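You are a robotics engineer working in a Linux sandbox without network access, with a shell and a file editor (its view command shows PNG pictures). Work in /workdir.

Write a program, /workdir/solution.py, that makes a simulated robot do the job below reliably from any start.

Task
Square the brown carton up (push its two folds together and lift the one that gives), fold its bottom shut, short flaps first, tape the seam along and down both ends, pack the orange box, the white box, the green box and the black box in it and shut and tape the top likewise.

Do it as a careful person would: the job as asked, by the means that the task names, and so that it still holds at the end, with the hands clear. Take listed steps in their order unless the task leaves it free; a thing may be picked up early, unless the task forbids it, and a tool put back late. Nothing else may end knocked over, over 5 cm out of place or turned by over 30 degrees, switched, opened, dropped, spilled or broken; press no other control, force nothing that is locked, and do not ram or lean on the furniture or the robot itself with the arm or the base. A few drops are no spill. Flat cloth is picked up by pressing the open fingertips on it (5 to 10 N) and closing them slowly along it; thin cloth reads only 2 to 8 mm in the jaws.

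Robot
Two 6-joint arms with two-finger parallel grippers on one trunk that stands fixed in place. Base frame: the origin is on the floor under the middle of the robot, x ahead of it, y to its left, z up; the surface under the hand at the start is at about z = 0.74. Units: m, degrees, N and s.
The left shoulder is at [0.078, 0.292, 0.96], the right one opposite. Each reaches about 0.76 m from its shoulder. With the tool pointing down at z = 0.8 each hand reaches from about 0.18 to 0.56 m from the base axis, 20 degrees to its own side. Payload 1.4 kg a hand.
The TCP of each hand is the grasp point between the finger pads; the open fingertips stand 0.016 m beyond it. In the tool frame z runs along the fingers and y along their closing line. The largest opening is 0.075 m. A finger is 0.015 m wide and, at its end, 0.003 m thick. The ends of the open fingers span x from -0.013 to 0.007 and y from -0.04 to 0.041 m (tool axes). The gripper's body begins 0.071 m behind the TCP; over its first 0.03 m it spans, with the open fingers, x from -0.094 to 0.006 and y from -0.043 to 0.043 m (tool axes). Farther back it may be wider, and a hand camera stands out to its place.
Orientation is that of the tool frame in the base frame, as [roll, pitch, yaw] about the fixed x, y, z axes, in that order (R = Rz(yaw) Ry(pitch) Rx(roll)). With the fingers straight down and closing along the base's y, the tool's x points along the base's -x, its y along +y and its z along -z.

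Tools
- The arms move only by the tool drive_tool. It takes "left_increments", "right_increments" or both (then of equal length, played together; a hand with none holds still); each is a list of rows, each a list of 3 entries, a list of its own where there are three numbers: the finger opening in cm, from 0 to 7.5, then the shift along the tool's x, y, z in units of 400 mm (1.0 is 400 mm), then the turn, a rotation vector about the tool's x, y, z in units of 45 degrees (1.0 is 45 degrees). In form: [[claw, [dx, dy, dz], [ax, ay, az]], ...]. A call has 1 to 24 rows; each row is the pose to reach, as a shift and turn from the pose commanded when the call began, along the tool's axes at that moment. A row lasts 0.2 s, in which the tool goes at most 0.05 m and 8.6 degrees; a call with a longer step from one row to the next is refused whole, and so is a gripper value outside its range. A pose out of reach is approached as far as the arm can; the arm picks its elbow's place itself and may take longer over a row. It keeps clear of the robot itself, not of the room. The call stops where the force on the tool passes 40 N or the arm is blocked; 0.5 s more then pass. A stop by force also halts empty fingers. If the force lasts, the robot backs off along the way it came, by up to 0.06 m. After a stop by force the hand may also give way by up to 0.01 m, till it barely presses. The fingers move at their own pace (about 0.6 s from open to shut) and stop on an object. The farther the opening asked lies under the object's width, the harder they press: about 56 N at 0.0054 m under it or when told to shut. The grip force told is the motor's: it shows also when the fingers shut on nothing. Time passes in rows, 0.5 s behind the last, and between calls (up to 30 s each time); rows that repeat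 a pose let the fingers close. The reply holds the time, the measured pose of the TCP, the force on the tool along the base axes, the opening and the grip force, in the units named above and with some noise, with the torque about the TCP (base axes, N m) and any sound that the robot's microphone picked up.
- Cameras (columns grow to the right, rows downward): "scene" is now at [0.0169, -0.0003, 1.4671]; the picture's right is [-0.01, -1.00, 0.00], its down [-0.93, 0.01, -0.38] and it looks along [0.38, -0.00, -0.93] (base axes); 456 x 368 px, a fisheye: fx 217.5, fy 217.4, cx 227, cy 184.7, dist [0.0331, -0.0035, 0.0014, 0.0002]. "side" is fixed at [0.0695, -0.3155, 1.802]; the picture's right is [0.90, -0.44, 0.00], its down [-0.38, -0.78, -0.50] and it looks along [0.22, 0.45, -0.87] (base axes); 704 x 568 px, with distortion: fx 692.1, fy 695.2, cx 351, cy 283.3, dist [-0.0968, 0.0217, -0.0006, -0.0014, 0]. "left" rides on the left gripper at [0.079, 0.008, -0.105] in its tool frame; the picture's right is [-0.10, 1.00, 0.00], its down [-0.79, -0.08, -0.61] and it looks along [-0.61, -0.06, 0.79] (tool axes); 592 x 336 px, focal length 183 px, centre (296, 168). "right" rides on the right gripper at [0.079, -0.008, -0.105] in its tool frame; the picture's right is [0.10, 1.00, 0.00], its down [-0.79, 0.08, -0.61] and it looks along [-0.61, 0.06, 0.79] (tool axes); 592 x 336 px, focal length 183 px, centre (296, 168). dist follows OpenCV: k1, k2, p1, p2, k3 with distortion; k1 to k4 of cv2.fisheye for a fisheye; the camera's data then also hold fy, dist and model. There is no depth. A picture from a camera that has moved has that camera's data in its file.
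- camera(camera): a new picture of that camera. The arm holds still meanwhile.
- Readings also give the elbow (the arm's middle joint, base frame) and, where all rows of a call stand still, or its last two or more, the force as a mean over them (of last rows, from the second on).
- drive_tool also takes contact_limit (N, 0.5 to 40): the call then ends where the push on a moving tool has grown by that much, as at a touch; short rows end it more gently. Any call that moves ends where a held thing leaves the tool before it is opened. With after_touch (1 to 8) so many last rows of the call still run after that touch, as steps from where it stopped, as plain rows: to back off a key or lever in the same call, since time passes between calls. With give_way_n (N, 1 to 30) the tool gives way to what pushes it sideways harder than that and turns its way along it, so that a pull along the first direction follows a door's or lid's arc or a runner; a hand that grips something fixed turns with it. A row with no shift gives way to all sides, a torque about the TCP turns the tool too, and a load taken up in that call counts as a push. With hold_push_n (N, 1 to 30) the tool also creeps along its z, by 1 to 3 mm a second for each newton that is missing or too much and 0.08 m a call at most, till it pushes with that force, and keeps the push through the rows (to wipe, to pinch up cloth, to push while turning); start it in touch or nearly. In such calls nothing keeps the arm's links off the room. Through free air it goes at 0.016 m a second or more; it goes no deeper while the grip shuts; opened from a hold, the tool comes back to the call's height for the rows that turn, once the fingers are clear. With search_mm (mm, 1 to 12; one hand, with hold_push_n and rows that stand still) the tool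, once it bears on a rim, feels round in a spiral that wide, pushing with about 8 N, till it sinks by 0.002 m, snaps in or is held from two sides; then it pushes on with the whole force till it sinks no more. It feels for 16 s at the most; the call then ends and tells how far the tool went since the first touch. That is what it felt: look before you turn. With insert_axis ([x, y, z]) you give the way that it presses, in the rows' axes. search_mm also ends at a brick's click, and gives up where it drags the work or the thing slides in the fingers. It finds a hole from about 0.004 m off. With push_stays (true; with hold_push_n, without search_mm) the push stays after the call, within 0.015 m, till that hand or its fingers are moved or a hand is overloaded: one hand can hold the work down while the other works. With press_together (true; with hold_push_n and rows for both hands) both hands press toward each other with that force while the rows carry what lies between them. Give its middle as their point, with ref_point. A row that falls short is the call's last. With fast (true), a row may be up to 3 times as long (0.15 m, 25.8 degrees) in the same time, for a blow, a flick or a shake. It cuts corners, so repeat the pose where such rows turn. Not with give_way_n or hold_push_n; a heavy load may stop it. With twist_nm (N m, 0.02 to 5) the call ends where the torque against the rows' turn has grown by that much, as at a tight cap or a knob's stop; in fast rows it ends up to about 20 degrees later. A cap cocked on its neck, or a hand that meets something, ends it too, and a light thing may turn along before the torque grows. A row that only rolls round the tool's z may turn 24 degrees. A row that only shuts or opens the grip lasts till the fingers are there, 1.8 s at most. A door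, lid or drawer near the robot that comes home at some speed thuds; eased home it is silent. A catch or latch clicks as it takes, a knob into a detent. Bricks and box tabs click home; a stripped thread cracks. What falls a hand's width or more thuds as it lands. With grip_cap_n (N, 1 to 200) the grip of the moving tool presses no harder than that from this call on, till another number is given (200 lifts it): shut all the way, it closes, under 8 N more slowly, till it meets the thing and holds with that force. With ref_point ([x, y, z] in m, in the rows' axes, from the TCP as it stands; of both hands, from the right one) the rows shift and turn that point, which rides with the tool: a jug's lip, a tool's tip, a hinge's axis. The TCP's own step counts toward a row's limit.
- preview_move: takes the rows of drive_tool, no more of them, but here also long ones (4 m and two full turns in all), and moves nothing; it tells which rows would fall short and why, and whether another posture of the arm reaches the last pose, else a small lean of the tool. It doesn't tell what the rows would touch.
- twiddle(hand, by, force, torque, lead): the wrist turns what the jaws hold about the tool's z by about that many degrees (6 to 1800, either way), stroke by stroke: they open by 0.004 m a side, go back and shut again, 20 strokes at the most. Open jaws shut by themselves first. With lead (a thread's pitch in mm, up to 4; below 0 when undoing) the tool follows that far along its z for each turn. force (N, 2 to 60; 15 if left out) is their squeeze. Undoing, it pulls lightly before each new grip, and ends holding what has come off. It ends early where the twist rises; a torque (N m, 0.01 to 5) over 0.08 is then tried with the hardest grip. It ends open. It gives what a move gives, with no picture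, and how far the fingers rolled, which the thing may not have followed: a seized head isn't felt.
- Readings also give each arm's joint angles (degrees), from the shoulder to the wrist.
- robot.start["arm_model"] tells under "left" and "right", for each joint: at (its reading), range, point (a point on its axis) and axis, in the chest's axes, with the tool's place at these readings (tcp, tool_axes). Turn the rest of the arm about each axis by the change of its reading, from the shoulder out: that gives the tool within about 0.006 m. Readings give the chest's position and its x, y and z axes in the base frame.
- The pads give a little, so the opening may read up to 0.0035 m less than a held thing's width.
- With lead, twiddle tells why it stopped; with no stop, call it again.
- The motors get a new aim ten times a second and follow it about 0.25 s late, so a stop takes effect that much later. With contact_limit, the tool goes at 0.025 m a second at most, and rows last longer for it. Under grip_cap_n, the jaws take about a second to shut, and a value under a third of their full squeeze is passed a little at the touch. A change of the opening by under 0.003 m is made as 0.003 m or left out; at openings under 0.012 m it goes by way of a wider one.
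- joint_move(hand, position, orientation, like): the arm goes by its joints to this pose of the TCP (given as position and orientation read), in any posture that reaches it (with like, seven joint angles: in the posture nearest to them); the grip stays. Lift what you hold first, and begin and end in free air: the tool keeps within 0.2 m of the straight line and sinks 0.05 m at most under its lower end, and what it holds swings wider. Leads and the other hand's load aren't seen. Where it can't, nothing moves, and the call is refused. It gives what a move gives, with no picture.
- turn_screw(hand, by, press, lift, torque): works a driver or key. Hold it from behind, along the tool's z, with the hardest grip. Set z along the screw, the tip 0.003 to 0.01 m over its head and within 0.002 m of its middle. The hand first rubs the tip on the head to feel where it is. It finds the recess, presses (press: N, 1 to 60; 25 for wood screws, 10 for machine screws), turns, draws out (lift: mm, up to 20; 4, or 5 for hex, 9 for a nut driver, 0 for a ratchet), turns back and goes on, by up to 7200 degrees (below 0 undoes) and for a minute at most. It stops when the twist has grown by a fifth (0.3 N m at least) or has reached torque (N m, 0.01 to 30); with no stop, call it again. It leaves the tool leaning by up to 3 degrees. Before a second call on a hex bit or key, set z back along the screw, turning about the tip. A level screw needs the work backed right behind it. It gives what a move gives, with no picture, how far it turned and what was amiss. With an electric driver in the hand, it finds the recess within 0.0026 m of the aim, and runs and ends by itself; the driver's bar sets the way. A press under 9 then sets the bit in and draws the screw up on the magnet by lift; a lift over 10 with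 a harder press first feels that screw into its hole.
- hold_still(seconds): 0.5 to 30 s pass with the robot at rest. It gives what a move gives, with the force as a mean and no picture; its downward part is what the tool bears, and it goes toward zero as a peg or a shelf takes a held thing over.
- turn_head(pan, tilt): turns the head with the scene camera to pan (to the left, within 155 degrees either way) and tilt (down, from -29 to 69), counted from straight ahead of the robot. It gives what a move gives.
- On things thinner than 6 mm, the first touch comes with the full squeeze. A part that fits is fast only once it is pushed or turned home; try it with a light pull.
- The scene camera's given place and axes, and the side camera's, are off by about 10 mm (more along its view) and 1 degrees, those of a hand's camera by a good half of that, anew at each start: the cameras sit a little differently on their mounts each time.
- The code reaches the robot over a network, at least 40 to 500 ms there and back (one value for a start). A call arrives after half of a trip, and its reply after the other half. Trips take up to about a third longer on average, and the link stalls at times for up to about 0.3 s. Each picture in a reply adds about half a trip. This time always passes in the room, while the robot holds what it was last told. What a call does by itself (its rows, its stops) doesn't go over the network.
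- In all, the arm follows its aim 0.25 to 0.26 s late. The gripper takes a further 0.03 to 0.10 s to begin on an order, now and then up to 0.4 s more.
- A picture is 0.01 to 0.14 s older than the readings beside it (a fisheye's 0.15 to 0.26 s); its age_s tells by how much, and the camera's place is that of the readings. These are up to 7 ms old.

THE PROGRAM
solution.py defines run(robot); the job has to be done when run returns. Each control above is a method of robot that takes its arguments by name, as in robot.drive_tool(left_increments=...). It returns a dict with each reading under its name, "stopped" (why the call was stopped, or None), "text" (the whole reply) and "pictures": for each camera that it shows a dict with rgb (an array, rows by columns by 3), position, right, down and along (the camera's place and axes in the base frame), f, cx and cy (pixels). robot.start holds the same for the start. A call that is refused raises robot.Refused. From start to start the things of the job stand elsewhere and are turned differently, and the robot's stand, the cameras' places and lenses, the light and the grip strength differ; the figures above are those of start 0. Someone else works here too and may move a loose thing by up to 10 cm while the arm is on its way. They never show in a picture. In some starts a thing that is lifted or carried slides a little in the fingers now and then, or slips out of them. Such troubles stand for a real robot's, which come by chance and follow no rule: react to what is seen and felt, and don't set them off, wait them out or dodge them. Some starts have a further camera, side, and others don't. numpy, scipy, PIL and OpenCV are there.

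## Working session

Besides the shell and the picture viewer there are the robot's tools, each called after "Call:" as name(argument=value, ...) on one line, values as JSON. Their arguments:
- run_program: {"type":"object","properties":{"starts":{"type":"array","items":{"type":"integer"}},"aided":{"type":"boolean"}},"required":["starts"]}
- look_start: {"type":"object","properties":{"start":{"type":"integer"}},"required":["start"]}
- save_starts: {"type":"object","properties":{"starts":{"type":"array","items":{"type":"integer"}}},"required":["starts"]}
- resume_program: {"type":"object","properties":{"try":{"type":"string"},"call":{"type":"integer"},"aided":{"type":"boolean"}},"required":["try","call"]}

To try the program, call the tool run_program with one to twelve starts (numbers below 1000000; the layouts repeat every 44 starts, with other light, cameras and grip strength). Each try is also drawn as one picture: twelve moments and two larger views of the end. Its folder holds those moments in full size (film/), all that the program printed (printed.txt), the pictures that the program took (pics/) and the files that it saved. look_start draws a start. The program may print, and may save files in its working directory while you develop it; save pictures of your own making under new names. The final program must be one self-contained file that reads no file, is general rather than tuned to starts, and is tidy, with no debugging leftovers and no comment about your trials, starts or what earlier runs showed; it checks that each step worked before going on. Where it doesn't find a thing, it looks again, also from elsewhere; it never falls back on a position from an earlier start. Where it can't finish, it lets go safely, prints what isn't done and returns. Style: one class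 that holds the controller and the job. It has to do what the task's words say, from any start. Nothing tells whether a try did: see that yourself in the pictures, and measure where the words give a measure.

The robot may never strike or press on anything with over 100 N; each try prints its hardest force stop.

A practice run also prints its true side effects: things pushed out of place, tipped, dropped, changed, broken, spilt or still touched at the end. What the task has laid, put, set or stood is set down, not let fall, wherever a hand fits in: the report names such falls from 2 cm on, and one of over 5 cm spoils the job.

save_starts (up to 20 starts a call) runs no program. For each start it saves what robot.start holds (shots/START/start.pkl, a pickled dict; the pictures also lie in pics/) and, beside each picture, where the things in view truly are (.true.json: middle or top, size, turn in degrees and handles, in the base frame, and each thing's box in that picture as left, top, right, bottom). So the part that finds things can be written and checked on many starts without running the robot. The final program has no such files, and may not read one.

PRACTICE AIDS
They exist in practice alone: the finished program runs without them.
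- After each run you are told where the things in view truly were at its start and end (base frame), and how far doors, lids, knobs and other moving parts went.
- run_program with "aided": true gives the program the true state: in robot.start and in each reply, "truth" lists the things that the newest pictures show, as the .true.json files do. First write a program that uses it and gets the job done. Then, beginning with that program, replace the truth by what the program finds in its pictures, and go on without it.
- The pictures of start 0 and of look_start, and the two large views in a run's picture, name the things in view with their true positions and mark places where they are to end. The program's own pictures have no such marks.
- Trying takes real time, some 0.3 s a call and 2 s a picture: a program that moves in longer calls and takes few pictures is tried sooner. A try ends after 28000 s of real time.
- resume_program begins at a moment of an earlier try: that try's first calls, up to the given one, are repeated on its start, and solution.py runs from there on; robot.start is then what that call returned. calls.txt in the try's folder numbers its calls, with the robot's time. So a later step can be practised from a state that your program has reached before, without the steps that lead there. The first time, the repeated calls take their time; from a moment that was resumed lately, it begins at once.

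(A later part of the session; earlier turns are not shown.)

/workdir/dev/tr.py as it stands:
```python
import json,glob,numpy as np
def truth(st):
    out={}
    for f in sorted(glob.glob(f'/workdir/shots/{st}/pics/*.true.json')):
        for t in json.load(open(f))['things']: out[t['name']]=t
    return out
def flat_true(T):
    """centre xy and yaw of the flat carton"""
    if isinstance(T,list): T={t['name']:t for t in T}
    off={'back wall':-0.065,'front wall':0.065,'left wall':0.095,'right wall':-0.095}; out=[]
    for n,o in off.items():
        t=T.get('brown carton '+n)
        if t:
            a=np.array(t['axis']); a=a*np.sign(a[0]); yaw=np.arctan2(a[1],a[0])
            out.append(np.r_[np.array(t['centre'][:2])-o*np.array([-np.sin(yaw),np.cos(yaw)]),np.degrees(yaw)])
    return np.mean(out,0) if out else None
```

```bash
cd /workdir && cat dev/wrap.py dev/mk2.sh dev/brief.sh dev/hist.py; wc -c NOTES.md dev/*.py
```

```text
# ---- dev wrapper ----
import builtins,pickle,base64,json,time,traceback
np.set_printoptions(precision=4,suppress=True,linewidth=220)
_LOG=open('log.txt','w')
def print(*a): builtins.print(*a,file=_LOG,flush=True)
RESUME=pickle.loads(base64.b64decode(RESUME_B64)) if RESUME_B64 else None
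V=vec; _S=[]
def _logged(name,fmt):
    f=globals()[name]
    def g(*a,**k):
        r=f(*a,**k); t=fmt(r,*a,**k)
        if t: print('  ',t)
        return r
    globals()[name]=g
_logged('fit_carton',lambda r,v,sh,*a:'carton %s %.2f %s'%(r[0].round(3),r[1],getattr(sh,'keywords','')))
_logged('tape_cover',lambda r,*a:'cover %.2f'%r)
_logged('fit_box',lambda r,v,c,*a:_S[0].box_show(c,v,*r))
_logged('fit_outline',lambda r,b,x0,sp,c,*a:'calib %s'%r[1].sum(0) if len(x0)>9 else 'confirm %s %s'%((r[0]*(1000,1000,1)).round(),r[1][0]) if b.__name__=='moved' else 'gunfit %s %s'%(r[0].round(3),r[1][0]) if c=='red' else '')
class Proxy:
    def __init__(p,robot):
        p.robot=robot; p.n=RESUME['n'] if RESUME else 0; p.f=open('states.pkl','wb'); p.Refused=robot.Refused; p.start=robot.start
        p.truth={}; p.note(robot.start); p.owner=None; p.j=open('calls.jsonl','w')
        if 'left_position' not in p.start: p.start=robot.hold_still(seconds=0.5); p.n+=1; p.note(p.start)
    def note(p,r):
        if r.get('truth'): p.truth={t['name']:t for t in r['truth']}
    def dump(p,step=None):
        pickle.dump({'n':p.n,'step':step,'vars':{k:v for k,v in vars(p.owner).items() if k not in('robot','reading','views')}},p.f); p.f.flush()
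    def __getattr__(p,name):
        def call(**kw):
            p.n+=1
            r=getattr(p.robot,name)(**kw); p.note(r)
            p.j.write(json.dumps({'n':p.n,'name':name,'r':{k:v for k,v in r.items() if k not in('pictures','text')}},default=str)+'\n'); p.j.flush()
            if r.get('stopped'): print('#%d STOPPED'%p.n,r['stopped'][:110])
            for k in r:
                if 'out of reach' in k or (k=='heard' and set(r[k].split(', '))-{'rip','snap'}): print('#%d'%p.n,k[:25],str(r[k])[:150])
            return r
        return call
class Dev(CartonPacker):
    def __init__(s,robot):
        super().__init__(Proxy(robot)); s.robot.owner=s; s.views=[]; s.trace=[]; s.done=0; _S.append(s)
        if RESUME: vars(s).update(RESUME['vars'])
    def T(s,name): return s.robot.truth.get(name)
    def mark(s,name):
        s.robot.dump(name); print('== MARK',name,'call',s.robot.n,'t=%.0f'%s.reading['clock'])
    def steps(s):
        def wrap_(i,name,f):
            def g():
                try: f()
                except Exception as e:
                    s.flush(); print('#%d FAILED'%s.robot.n,name,'|',str(e)[:90],'|','<'.join(x.name for x in traceback.extract_tb(e.__traceback__)[:0:-1])); s.show(); s.robot.dump('fail'); raise
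                s.done=i+1; s.mark(name)
            return g
        names='calibrated stock lined squared stood bottom tape1 over orange white green black top tape2'.split()
        all_=[(n,wrap_(i,n,f)) for i,(n,(_,f)) in enumerate(zip(names,super().steps()))]
        return all_[s.done:names.index(globals().get('LAST','tape2'))+1]
    def play(s,rows,**kw):
        for h in rows:
            bad=min(min(*(q-RANGES[:,0]),*(RANGES[:,1]-q)) for q,c in rows[h])
            if bad<-1: print('!! joint limit',h,round(bad,1),[q.round() for q,c in rows[h] if min(*(q-RANGES[:,0]),*(RANGES[:,1]-q))==bad][0],'<'.join(x.name for x in traceback.extract_stack()[-2:-5:-1]))
        try: super().play(rows,**kw)
        finally: s.robot.dump()
    def look(s,c):
        if c=='side':
            try: s.robot.camera(camera=c); s.robot.dump()
            except s.robot.Refused: pass
            return
        v=super().look(c); s.robot.dump()
        s.views.append(dict(v,rgb=v['rgb'].astype(np.uint8),n=s.robot.n,truth=dict(s.robot.truth),why=[x.name for x in traceback.extract_stack()[-8:-1]])); return v
    def draw(s,carton,*a,**k):
        try: return super().draw(carton,*a,**k)
        finally: h=str(s.reading.get('heard')); s.trace.append('%d,%d,%d/%d,%d'%(*(s.roller(carton)*1000).round(),*(s.force(RIGHT)@carton[1]).round()[::2])+'*'*('rip' in h)+'!'*('snap' in h))
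    def flush(s):
        if s.trace: print('   tape',' '.join(s.trace)); s.trace=[]
    def cut_tape(s,c): s.flush(); s.mark('down'); n=s.robot.n; super().cut_tape(c); print('   cut',s.robot.n-n-2,s.heard)
    def start_tape(s,c): s.gun_show(RIGHT); s.mark('held'); super().start_tape(c)
    def hand_over(s,g,t): s.gun_show(g); super().hand_over(g,t)
    def pick_box(s,c,h,box,*hold): r=super().pick_box(c,h,box,*hold); print('   pick',c,h,np.round(hold,3),s.opening(h),r); return r
    def turn_box(s,*a): print('   turn'); super().turn_box(*a)
    def stow_box(s,carton,*a):
        super().stow_box(carton,*a); c,F=carton
        if s.robot.truth: s.look(RIGHT); print('   in carton',*[(n,(((V(*t['centre'])-c*(1,1,0))@F-(0,0,0.757))*1000).round().astype(int).tolist(),round(wrap(t['yaw']-bearing(F[:,1]),180)),t['tilt']) for n in BOXES if (t:=s.T(n+' box')) and t['centre'][1]>-0.2])
    def push_long_flap(s,*a): super().push_long_flap(*a); s.show('long')
    def bear_down(s,h,*a): r=super().bear_down(h,*a); print('   bear',h,round(r*1000,1),s.force(h).round()); return r
    def push_short_flaps(s,*a): super().push_short_flaps(*a); s.show('short',())
    def gun_show(s,h):
        g=s.T('red tape gun'); p,G=s.gun_pose(h)
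        if g: print('   gun',h,((V(*g['centre'])-p)@G*1000).round(),((V(*g['handles'][0])-p)@G*1000+(93,17,0)).round() if 'handles' in g else '')
    def box_show(s,c,v,p,sc):
        t=s.T(c+' box')
        if t:
            e=V(*(p[:2]-t['centre'][:2])*1000,wrap(p[2]-t['yaw'],180))
            if np.abs(e).max()>9 or sc<0.55: return 'see %s %s %s %.2f %s'%(c,v['camera'],e.round(),sc,'tilt %s'%t['tilt'] if t['tilt'] else '')
        elif sc<0.55: return 'see %s %s %s %.2f'%(c,v['camera'],p.round(3),sc)
    def show(s,t='',hands=HANDS):
        c=s.T('brown carton') or {}
        if c or hands: print('#%d'%s.robot.n,t,*[f"{h[0]}{s.tip(h).round(3)} F{s.force(h).round()}" for h in hands],' '.join(sorted(f"{x['name'][13:].replace(' flap','').replace(' bottom','B').replace(' top','T')}={x['now']:.0f}" for x in s.robot.truth.values() if 'now' in x and abs(x['now'])>2 and 'left wall' not in x['name'] and 'back wall' not in x['name'])),c.get('centre',''),c.get('yaw',''),c.get('tilt',''))
def main(b): b.run()
def run(robot):
    b=Dev(robot)
    try: main(b)
    except BaseException: print(traceback.format_exc()[-900:])
    finally:
        b.robot.dump('end'); pickle.dump(b.views,open('views.pkl','wb'))
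#!/bin/bash
# usage: mk2.sh [run call|mark] < body (defines main(b))
cd /workdir
python3 - "$@" > /tmp/res.py <<'P'
import sys,pickle,base64,glob
b=''
if len(sys.argv)>2:
    a=sys.argv[1].split("/"); d=glob.glob("/workdir/runs/%03d_start%s"%(int(a[0]),a[1] if len(a)>1 else "*"))[0]; f=open(d+'/states.pkl','rb'); got=None
    try:
        while True:
            x=pickle.load(f)
            if str(x['n'])==sys.argv[2] or x['step']==sys.argv[2]: got=x
    except EOFError: pass
    assert got; b=base64.b64encode(pickle.dumps(got)).decode(); print('resume',d.split('/')[-1],'call',got['n'],file=sys.stderr)
print('RESUME_B64=%r'%b)
P
cat /tmp/res.py src/[a-y]_*.py dev/wrap.py - > solution.py
python3 -m py_compile solution.py
#!/bin/bash
# brief.sh run-prefix : only the unusual lines of the logs
for d in /workdir/runs/$1*; do echo "--- $(basename $d) $(tail -1 $d/calls.txt | cut -c1-40)"; python3 - $d/log.txt ${2:-230} <<'P'
import sys,re
L=open(sys.argv[1],errors='replace').read().split('\n'); out=[]; i=0
for i,l in enumerate(L):
    m=re.match(r'   carton \[(.*)\] ([\d.]+)',l)
    if m:
        grp=[float(x.group(2)) for k in range(max(i-1,0),min(i+2,len(L))) if (x:=re.match(r'   carton \[(.*)\] ([\d.]+)',L[k]))]
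        if max(grp)>0.72 and (abs(float(m.group(1).split()[-1]))<4 or float(m.group(2))<max(grp)): continue
    m=re.match(r'   confirm \[(.*)\] \[(.*)\]',l)
    if m:
        a,b=map(int,m.group(2).split())
        if b>0.65*a and max(abs(float(x)) for x in m.group(1).split())<4: continue
    m=re.match(r'   gun \w+ \[(.*?)\]',l)
    if m and max(abs(float(x)) for x in m.group(1).split())<8: continue
    if re.match(r'== MARK|   pick.*True|   gunfit|   tape|   cover 1.00|   in carton|#\d+ (long|short)|   cut [0-4] |   turn|   bear|   calib|$',l): continue
    print(l[:int(sys.argv[2])])
P
done
# hist.py run start from to : truth of carton joints per call
import sys,json,glob,numpy as np
d=glob.glob('/workdir/runs/%03d_start%s'%(int(sys.argv[1]),sys.argv[2]))[0]; last=None
for l in open(d+'/calls.jsonl'):
    x=json.loads(l); r=x['r']
    if not int(sys.argv[3])<=x['n']<=int(sys.argv[4]): continue
    T={t['name']:t for t in r.get('truth',[])} if r.get('truth') else {}
    s=' '.join(sorted(f"{k[13:].replace(' flap','').replace(' bottom','B').replace(' top','T')}={t['now']:.0f}" for k,t in T.items() if 'now' in t and abs(t['now'])>1.5 and 'left wall' not in k and 'back wall' not in k))
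    c=T.get('brown carton',{})
    f=lambda h:'%s%s F%s'%(h[0],np.round(r[h+'_position'],3).tolist(),np.round(r.get(h+'_mean force',r[h+'_contact_force'])).astype(int).tolist()) if h+'_position' in r else ''
    if x['name']!='camera': print(x['n'],x['name'][:5],'t%.0f'%r.get('clock',0),f('left'),f('right'),s,c.get('centre',''),c.get('yaw',''),c.get('tilt',''))
 9481 NOTES.md
 6495 dev/base.py
  730 dev/boxerr.py
  655 dev/cal.py
 1674 dev/cam.py
 1304 dev/col.py
 1416 dev/col2.py
 1086 dev/col3.py
 1573 dev/dry.py
 1924 dev/fith.py
 1952 dev/fith2.py
  620 dev/fitk.py
  731 dev/full.py
  967 dev/hist.py
 2415 dev/kin.py
 1219 dev/lag.py
 1014 dev/lay.py
 1823 dev/lib0.py
 1115 dev/lib1.py
  213 dev/lib2.py
  132 dev/lib3.py
 1244 dev/mbox.py
 1276 dev/mock.py
 1126 dev/mockfull.py
  982 dev/mont.py
 2884 dev/off.py
 1329 dev/tbox.py
  732 dev/tr.py
 6614 dev/wrap.py
54726 total
```

```bash
cd /workdir; cat dev/off.py dev/mock.py dev/lay.py; ls runs | tail -12
```

```text
# offline: exec the sources
import glob,pickle,sys,json
sys.path.insert(0,'/workdir/dev')
exec(''.join(open(f).read() for f in sorted(glob.glob('/workdir/src/[a-y]_*.py'))))
np.set_printoptions(precision=4,suppress=True,linewidth=220)
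from tr import truth,flat_true
def save(p,im): cv2.imwrite(p,np.ascontiguousarray(np.clip(im,0,255).astype(np.uint8)[:,:,::-1]))
class Fake:
    def __init__(s,st): s.start=pickle.load(open(f'/workdir/shots/{st}/start.pkl','rb'))
    def camera(s,camera): return s.start
def rundir(n): return glob.glob('/workdir/runs/'+('%03d_start%d'%n if isinstance(n,tuple) else f'{int(n):03d}_*'))[0]
def views(n):
    vs=pickle.load(open(rundir(n)+'/views.pkl','rb'))
    for v in vs: v['rgb']=balanced(v['rgb'])
    return vs
def state(n,call=None):
    f=open(rundir(n)+'/states.pkl','rb'); got=None
    try:
        while True:
            x=pickle.load(f)
            if call is None or x['n']==call or x['step']==call: got=x
    except EOFError: pass
    b=CartonPacker(Fake(int(rundir(n).split('start')[1])%44)); vars(b).update(got['vars']); return b
def draw(view,solids,k=2,colour=None,reach=3):
    im=view['rgb'].copy(); im[view['clear']==0]=im[view['clear']==0]*0.6+(60,0,60)
    im=cv2.resize(im,None,fx=k,fy=k,interpolation=cv2.INTER_CUBIC)
    if solids:
        w,n=outline(view,solids); px=project(view,w@np.concatenate(solids))
        off=find_edges(view,px,n,colour,reach) if colour and len(px) else np.zeros(len(px))
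        for p,o in zip(px,off):
            cv2.circle(im,tuple(np.rint(((p+0.5)*k-0.5)*8).astype(int)),8,(255,255,0) if abs(o)<1.2 else (255,0,0),-1,shift=3)
    return im
def tile(ims,c):
    h=max(i.shape[0] for i in ims); w=max(i.shape[1] for i in ims); r=-(-len(ims)//c); W=np.zeros((r*h,c*w,3),np.float32)
    for k,i in enumerate(ims): W[k//c*h:k//c*h+i.shape[0],k%c*w:k%c*w+i.shape[1]]=i
    return W
def remask(b,v):
    if v['camera'] in HANDS:
        h=v['camera']; sol=[block((0.1, y, 0.86), (0.16, y + 0.1, 0.9)) for y in np.arange(-0.4, 0.35, 0.1)]+[placed(s,*forward(h,v['joints'])) for s in hand_solids(0.075)[:3]]
    else: sol=[block((0.1, y, 0.86), (0.16, y + 0.1, 0.9)) for y in np.arange(-0.4, 0.35, 0.1)]
    v['clear']=v['clear']&(255-cv2.dilate(shadow(v,sol),np.ones((9,9),np.uint8)))

def cviews(r):
    b=state(r); return b,[b.corrected(v,b.arm_errors.get(v['camera']),b.mount_errors[v['camera']]) for v in views(r)]
def unfold(carton,vnear,vlid,vfar,k=1):
    c,F=carton; ys=np.arange(0.075,-0.075,-0.001/k); e,t=LENGTH/2+CARD,HINGES[0]+CARD/2; out=[]
    for v,pts in ((vnear,[(-e,z) for z in np.arange(-0.05,t,0.001/k)]),(vlid,[(x,t) for x in np.arange(-e,e,0.001/k)]),(vfar,[(e,z) for z in np.arange(t,-0.05,-0.001/k)])):
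        P=np.array([[(x,y,z) for x,z in pts] for y in ys]); out+=[sample(v['rgb'],project(v,placed(P,c,F))),np.zeros((len(ys),2,3),np.float32)]
    return np.hstack(out)
exec(open('/workdir/dev/off.py').read())
def mocked(st=26):
    b=CartonPacker(Fake(st)); b.low=[]
    def play(rows,**k):
        for h in rows:
            m=min(min(*(q-RANGES[:,0]),*(RANGES[:,1]-q),inverse(h,*forward(h,q))[1]) for q,c in rows[h]); b.low.append((round(m,1),h,rows[h][-1][0].round()))
            p,R=forward(h,rows[h][-1][0]); b.command[h]=(p,R)
            b.reading=dict(b.reading); b.reading[h+'_position']=p; b.reading[h+'_orientation']=Rotation.from_matrix(R).as_euler('xyz',degrees=True)
    b.play=play; b.show=b.gun_show=b.look=b.wait=lambda *a:None; b.park(*HANDS)
    def rep(t): print(t,[min((x for x in b.low if x[1]==h),key=lambda x:x[0],default=None) for h in HANDS]); b.low.clear()
    b.rep=rep; return b
from scipy.spatial import ConvexHull
def sdist(P,S):
    e=ConvexHull(S).equations; return (P@e[:,:3].T+e[:,3]).max(1).min()
def hgap(pl,pr,ol=0,orr=0):
    a=min(sdist(placed(hand_points(ol),*pl[:2]),placed(s,*pr[:2])) for s in hand_solids(orr))
    return round(1000*min(a,min(sdist(placed(hand_points(orr),*pr[:2]),placed(s,*pl[:2])) for s in hand_solids(ol))))
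def sgap(p,solids,o=0): return round(1000*min(sdist(placed(hand_points(o),*p[:2]),s) for s in solids))
def plate(p): return sgap(p,[block((0,-0.4,0.86),(0.16,0.4,0.9))])
import sys; sys.path.insert(0,'/workdir/dev')
from kin import *; from cam import *
import glob
def truth(st):
    T={}
    for f in sorted(glob.glob(f'/workdir/shots/{st}/pics/*.true.json')):
        t=json.load(open(f)); t=t if isinstance(t,list) else t.get('things',t)
        for x in t: T[x['name']]=x
    return T
if __name__=='__main__':
    ims=[]
    for st in range(int(sys.argv[1]),int(sys.argv[2])):
        c=load(glob.glob(f'/workdir/shots/{st}/pics/*side.png')[0])
        ru,rv=(-0.6,0.56),(-0.84,-0.1)
        im=rectify(c,[0,0,0.745],[0,-1,0],[-1,0,0],ru,rv,0.003)
        P=lambda x,y:(int((-y-ru[0])/0.003),int((-x-rv[0])/0.003))
        cv2.rectangle(im,P(0.22,0.2),P(0.48,-0.2),(255,255,0),1)
        for y in (0.3,-0.3): cv2.circle(im,P(0.06,y),int(0.48/0.003),(255,0,255),1)
        cv2.putText(im,str(st),(3,14),0,0.5,(255,0,0),2)
        ims.append(im)
    while len(ims)%4: ims.append(ims[0]*0)
    save('/workdir/v/a.png',np.vstack([np.hstack(ims[i:i+4]) for i in range(0,len(ims),4)]))
065_start0
065_start1
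065_start2
065_start26
066_start0
066_start1
066_start2
066_start3
066_start4
066_start5
067_start1
900_start26
```

```bash
cd /workdir && dev/brief.sh 066_start1 200 | head -60; grep MARK runs/066_start1/log.txt | tr '\n' ' '; echo; grep MARK runs/066_start3/log.txt | tr '\n' ' '; ls runs/066_start1 runs/066_start1/film
```

```text
--- 066_start1 491 858.1 s drive_tool
   see white right [10.  1. -0.] 0.96 
#67 STOPPED stopped in row 7 (right hand): the arm was blocked; the commanded pose is now the measured one
   see green right [11.  7. -0.] 0.89 
#153 STOPPED stopped in row 18 (right hand): the arm was blocked; the commanded pose is now the measured one
   see green scene [14.  1.  5.] 0.85 tilt 2
   carton [  0.389   0.011 -22.968  -1.451] 0.70 {'upper': (0, 95, 0, 95)}
   gun left [-8.  0. -2.] [-8.  1.  1.]
   gun right [-4.  6. -8.] [-4.  7. -4.]
#403 STOPPED stopped in row 11 (right hand): the force on the tool passed its limit at 48 N (the readings are from after th
#403 FAILED over | stopped in row 11 (right hand): the force on the tool passed its limit at 48 N (the readin | play<play<move<follow<turn_over
#403  l[0.441 0.068 0.836] F[2. 4. 3.] r[ 0.386 -0.063  0.834] F[-3. -6.  4.] backB=88 frontB=90 leftB=97 rightB=96 [0.362, -0.049, 0.788] 159.0 89
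   carton [  0.423  -0.008 -23.913  -1.139] 0.60 {'upper': (0, 0, 0, 0)}
   carton [  0.423  -0.008 -23.771  -1.165] 0.64 {'upper': (0, 0, 0, 0)}
   carton [  0.389   0.009 -28.116  -0.407] 0.61 {'upper': (0, 0, 0, 0)}
!! joint limit right -5.7 [ 39.  47.  42.  94.  70. -23.] swing<stow_box<stow_box
!! joint limit right -5.7 [ 39.  47.  42.  94.  70. -23.] move<settle<stow_box
#455 STOPPED stopped in row 2 (right hand): the force on the tool passed its limit at 48 N (the readings are from after the
#455 FAILED orange | stopped in row 2 (right hand): the force on the tool passed its limit at 48 N (the reading | play<play<settle<stow_box<stow_box<pack_box
#455  l[0.178 0.506 0.99 ] F[ 1. -0.  0.] r[ 0.375 -0.014  0.959] F[ 3. -3. 12.] backB=88 frontB=90 leftB=96 right wall=87 rightB=95 rightT=8 [0.313, -0.018, 0.838] 63.0 93
#456 right hand out of reach,  row 1 (row 1: joint 4 at its end (1 is at the shoulder); short by 0.005 m and 0.0 degrees)
#457 right hand out of reach,  row 1 (row 1: joint 4 at its end (1 is at the shoulder); short by 0.006 m and 2.0 degrees)
   carton [  0.372   0.022 -60.775   0.812] 0.00 {'upper': (0, 0, 0, 0)}
   carton [  0.37    0.027 -62.542  -0.086] 0.00 {'upper': (0, 0, 0, 0)}
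   carton [  0.38    0.025 -60.47    0.063] 0.00 {'upper': (0, 0, 0, 0)}
   carton [  0.369   0.014 -29.      0.   ] 0.00 {'upper': (0, 0, 0, 0)}
#468 right hand out of reach,  row 1 (row 1: joint 4 at its end (1 is at the shoulder); short by 0.01 m and 3.0 degrees)
#468 FAILED orange | right hand out of reach, approached as far as the arm can | play<play<swing<viewpoints<seek<seek_carton<find_carton<place_carton<pack_box
#468  l[0.18  0.506 0.992] F[1. 1. 0.] r[ 0.37  -0.012  0.952] F[-1. -0. -0.] backB=88 frontB=90 leftB=96 right wall=87 rightB=95 [0.314, -0.018, 0.839] 62.0 93
!! joint limit right -6.7 [ 37.  46.  38.  95.  77. -25.] move<back_off<let_go
#471 right hand out of reach,  row 1 (row 1: joint 4 at its end (1 is at the shoulder); short by 0.036 m and 8.0 degrees)
#472 right hand out of reach,  row 1 (row 1: joint 4 at its end (1 is at the shoulder); short by 0.016 m and 4.0 degrees)
#473 right hand out of reach,  row 1 (row 1: joint 4 at its end (1 is at the shoulder); short by 0.039 m and 6.0 degrees)
   carton [  0.376   0.025 -59.92   -0.247] 0.00 {'upper': (0, 0, 0, 0)}
   carton [  0.398   0.042 -58.421  -5.447] 0.00 {'upper': (0, 0, 0, 0)}
   carton [  0.372   0.02  -60.399   0.333] 0.00 {'upper': (0, 0, 0, 0)}
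   carton [  0.376   0.011 -27.883   0.527] 0.00 {'upper': (0, 0, 0, 0)}
   carton [  0.391   0.13  -20.74   -1.374] 0.00 {'upper': (0, 0, 0, 0)}
#486 FAILED orange | the standing carton was not found | seek<seek_carton<find_carton<place_carton<pack_box
#486  l[0.177 0.508 0.991] F[-0. -0. -1.] r[ 0.155 -0.55   1.019] F[ 1. -2.  1.]  [0.314, -0.018, 0.839] 62.0 93
Stopped, as the standing carton was not found. Not done: orange, white, green, black, top, tape2.
== MARK calibrated call 35 t=67 == MARK stock call 39 t=67 == MARK lined call 190 t=308 == MARK squared call 232 t=404 == MARK stood call 244 t=429 == MARK bottom call 280 t=509 == MARK held call 312 t=562 == MARK down call 349 t=616 == MARK tape1 call 387 t=684 == MARK over call 428 t=762 
== MARK calibrated call 35 t=72 == MARK stock call 39 t=72 == MARK lined call 215 t=398 == MARK squared call 281 t=549 == MARK stood call 293 t=575 == MARK bottom call 356 t=714 == MARK held call 391 t=774 == MARK down call 427 t=832 == MARK tape1 call 465 t=906 == MARK over call 485 t=947 runs/066_start1:
calls.jsonl
calls.txt
film
film.png
log.txt
pics
printed.txt
solution.py
states.pkl
views.pkl

runs/066_start1/film:
00_0s.png
01_71s.png
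02_141s.png
03_277s.png
04_404s.png
05_492s.png
06_558s.png
07_685s.png
08_762s.png
09_786s.png
10_813s.png
11_858s.png
```

```bash
cd /workdir && dev/brief.sh 066_start3 200 | head -50; dev/brief.sh 066_start2 260 | head -40
```

```text
--- 066_start3 532 1022.4 s drive_tool
#82 STOPPED stopped in row 2 (right hand): the force on the tool passed its limit at 47 N (the readings are from after the
#248 FAILED squared | the carton did not open | open_flat<square_up
#248  l[0.432 0.163 0.743] F[-3.  5.  0.] r[ 0.45  -0.156  0.754] F[-0. -4.  0.]  [0.435, 0.068, 0.745] -88.0 1
#302 STOPPED stopped in row 19 (left hand): the force on the tool passed its limit at 50 N (the readings are from after the
#302 FAILED bottom | stopped in row 19 (left hand): the force on the tool passed its limit at 50 N (the reading | play<play<move<follow<push_short_flaps<push_short_flaps<fold_short_flaps<fold_bottom
#302  l[0.345 0.061 0.906] F[-3.  2. 14.] r[ 0.437 -0.005  0.906] F[-0. -2.  3.] backB=-8 frontB=-6 leftB=76 right wall=86 rightB=76 [0.361, -0.018, 0.851] -29.0 90
   carton [  0.395   0.038 -29.179  -4.231] 0.75 {'upper': (0, 95, 0, 95)}
   confirm [-1.  0. -0.] [54 31]
   carton [  0.393   0.048 -23.386  -2.959] 0.69 {'upper': (0, 95, 0, 95)}
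   gun left [-8. -2. -3.] [-9. -3. -0.]
!! joint limit right -4.4 [ 43.  51.  36.  92.  68. -21.] settle<stow_box<stow_box
!! joint limit right -4.0 [ 43.  51.  36.  92.  68. -21.] settle<stow_box<stow_box
#503 STOPPED stopped in row 4 (right hand): the force on the tool passed its limit at 63 N (the readings are from after the
#503 FAILED orange | stopped in row 4 (right hand): the force on the tool passed its limit at 63 N (the reading | play<play<move<stow_box<stow_box<pack_box
#503  l[0.17  0.525 0.997] F[ 0.  0. -0.] r[0.398 0.049 0.946] F[-2. -4.  9.] backB=90 frontB=90 leftB=97 [0.39, -0.034, 0.841] 39.0 88
#507 right hand out of reach,  row 1 (row 1: the arm can't take that pose from this posture; short by 0.0 m and 5.0 degrees)
   see orange scene [  21. -571.  -69.] 0.15 
   see orange scene [113.  10.  71.] 0.24 
   see orange scene [  21. -571.  -69.] 0.15 
   see orange scene [111.  10.  71.] 0.24 
   see orange scene [ 156. -536.  -71.] 0.13 
   see orange scene [111.  15.  75.] 0.25 
   see orange scene [ -21. -592.  -67.] 0.13 
   see orange scene [107.   2.  69.] 0.24 
#517 STOPPED stopped in row 16 (left hand): the arm was blocked (arm near the other arm); the commanded pose is now the mea
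#517 FAILED orange | stopped in row 16 (left hand): the arm was blocked (arm near the other arm); the commanded | play<play<swing<viewpoints<seek<find_boxes<pack_box
#517  l[0.51  0.18  1.053] F[4. 1. 2.] r[0.399 0.046 0.948] F[ 0. -0.  0.] backB=90 frontB=90 leftB=97 right wall=87 [0.389, -0.035, 0.838] 63.0 87
   carton [  0.414   0.037 -24.904  -2.208] 0.71 {'upper': (0, 0, 0, 0)}
   see orange scene [-134. -410.   87.] 0.00 
   see orange scene [158.  47. -88.] 0.60 
   see orange right [157. -54. -86.] 0.00 tilt 14
   pick orange right [10.     0.     0.015  0.019] 0.0664 False
#527 FAILED orange | the orange box was missed | pack_box
#527  l[0.165 0.523 1.001] F[0. 1. 0.] r[0.53  0.122 0.896] F[ 2. -3. 19.] backB=90 backT=3 frontB=90 leftB=97 right wall=87 rightT=5 [0.383, -0.012, 0.863] -28.0 91
Stopped, as the orange box was missed. Not done: orange, white, green, black, top, tape2.
--- 066_start2 499 904.9 s drive_tool
   carton [ 0.312  0.141  6.825 -0.104] 0.71 
   carton [ 0.312  0.141  6.832 -0.099] 0.71 
!! joint limit left -1.7 [ 6. 76. 14. 90. 92. 85.] move<pick_box<pick_box
   see black scene [-1.  1. -0.] 0.47 tilt 2
   see black scene [ 4.  2. -0.] 0.48 tilt 2
   carton [  0.405   0.039 -26.59   -4.053] 0.84 {'upper': (0, 0, 0, 0)}
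   carton [  0.402   0.045 -22.364  -1.784] 0.70 {'upper': (0, 95, 0, 95)}
#306 FAILED tape1 | the roller left the seam | draw<draw<start_tape<start_tape<tape_seam
#306  l[0.444 0.008 0.897] F[-2. -1. 12.] r[0.345 0.082 1.116] F[-2. -1. -6.] backB=87 backT=8 frontB=91 leftB=98 [0.378, -0.014, 0.851] -22.0 90
   gun right [ 6.  4. -8.] [ 6.  3. -7.]
#375 FAILED tape1 | the roller left the seam | draw<draw<start_tape<start_tape<tape_seam
#375  l[0.444 0.006 0.896] F[-2.  2. 13.] r[0.341 0.072 1.117] F[-2. -0. -6.] backB=88 frontB=91 frontT=3 leftB=98 [0.375, -0.028, 0.851] -21.0 90
   gun right [12.  2. -7.] [12.  0. -7.]
   gun left [-8. -2. -6.] [-8. -2. -0.]
   gun right [  7.   4. -11.] [ 6.  4. -6.]
#471 FAILED tape1 | the roller is caught at the far end | finish_tape<tape_seam
#471  l[0.427 0.078 0.897] F[-1. -0. 13.] r[ 0.656 -0.04   1.11 ] F[-6. -0. -0.] backB=91 frontB=90 leftB=98 [0.427, -0.053, 0.851] -14.0 90
   gun right [ 9.  3. -7.] [ 9.  1. -4.]
Stopped, as the roller is caught at the far end. Not done: tape1, over, orange, white, green, black, top, tape2.
```

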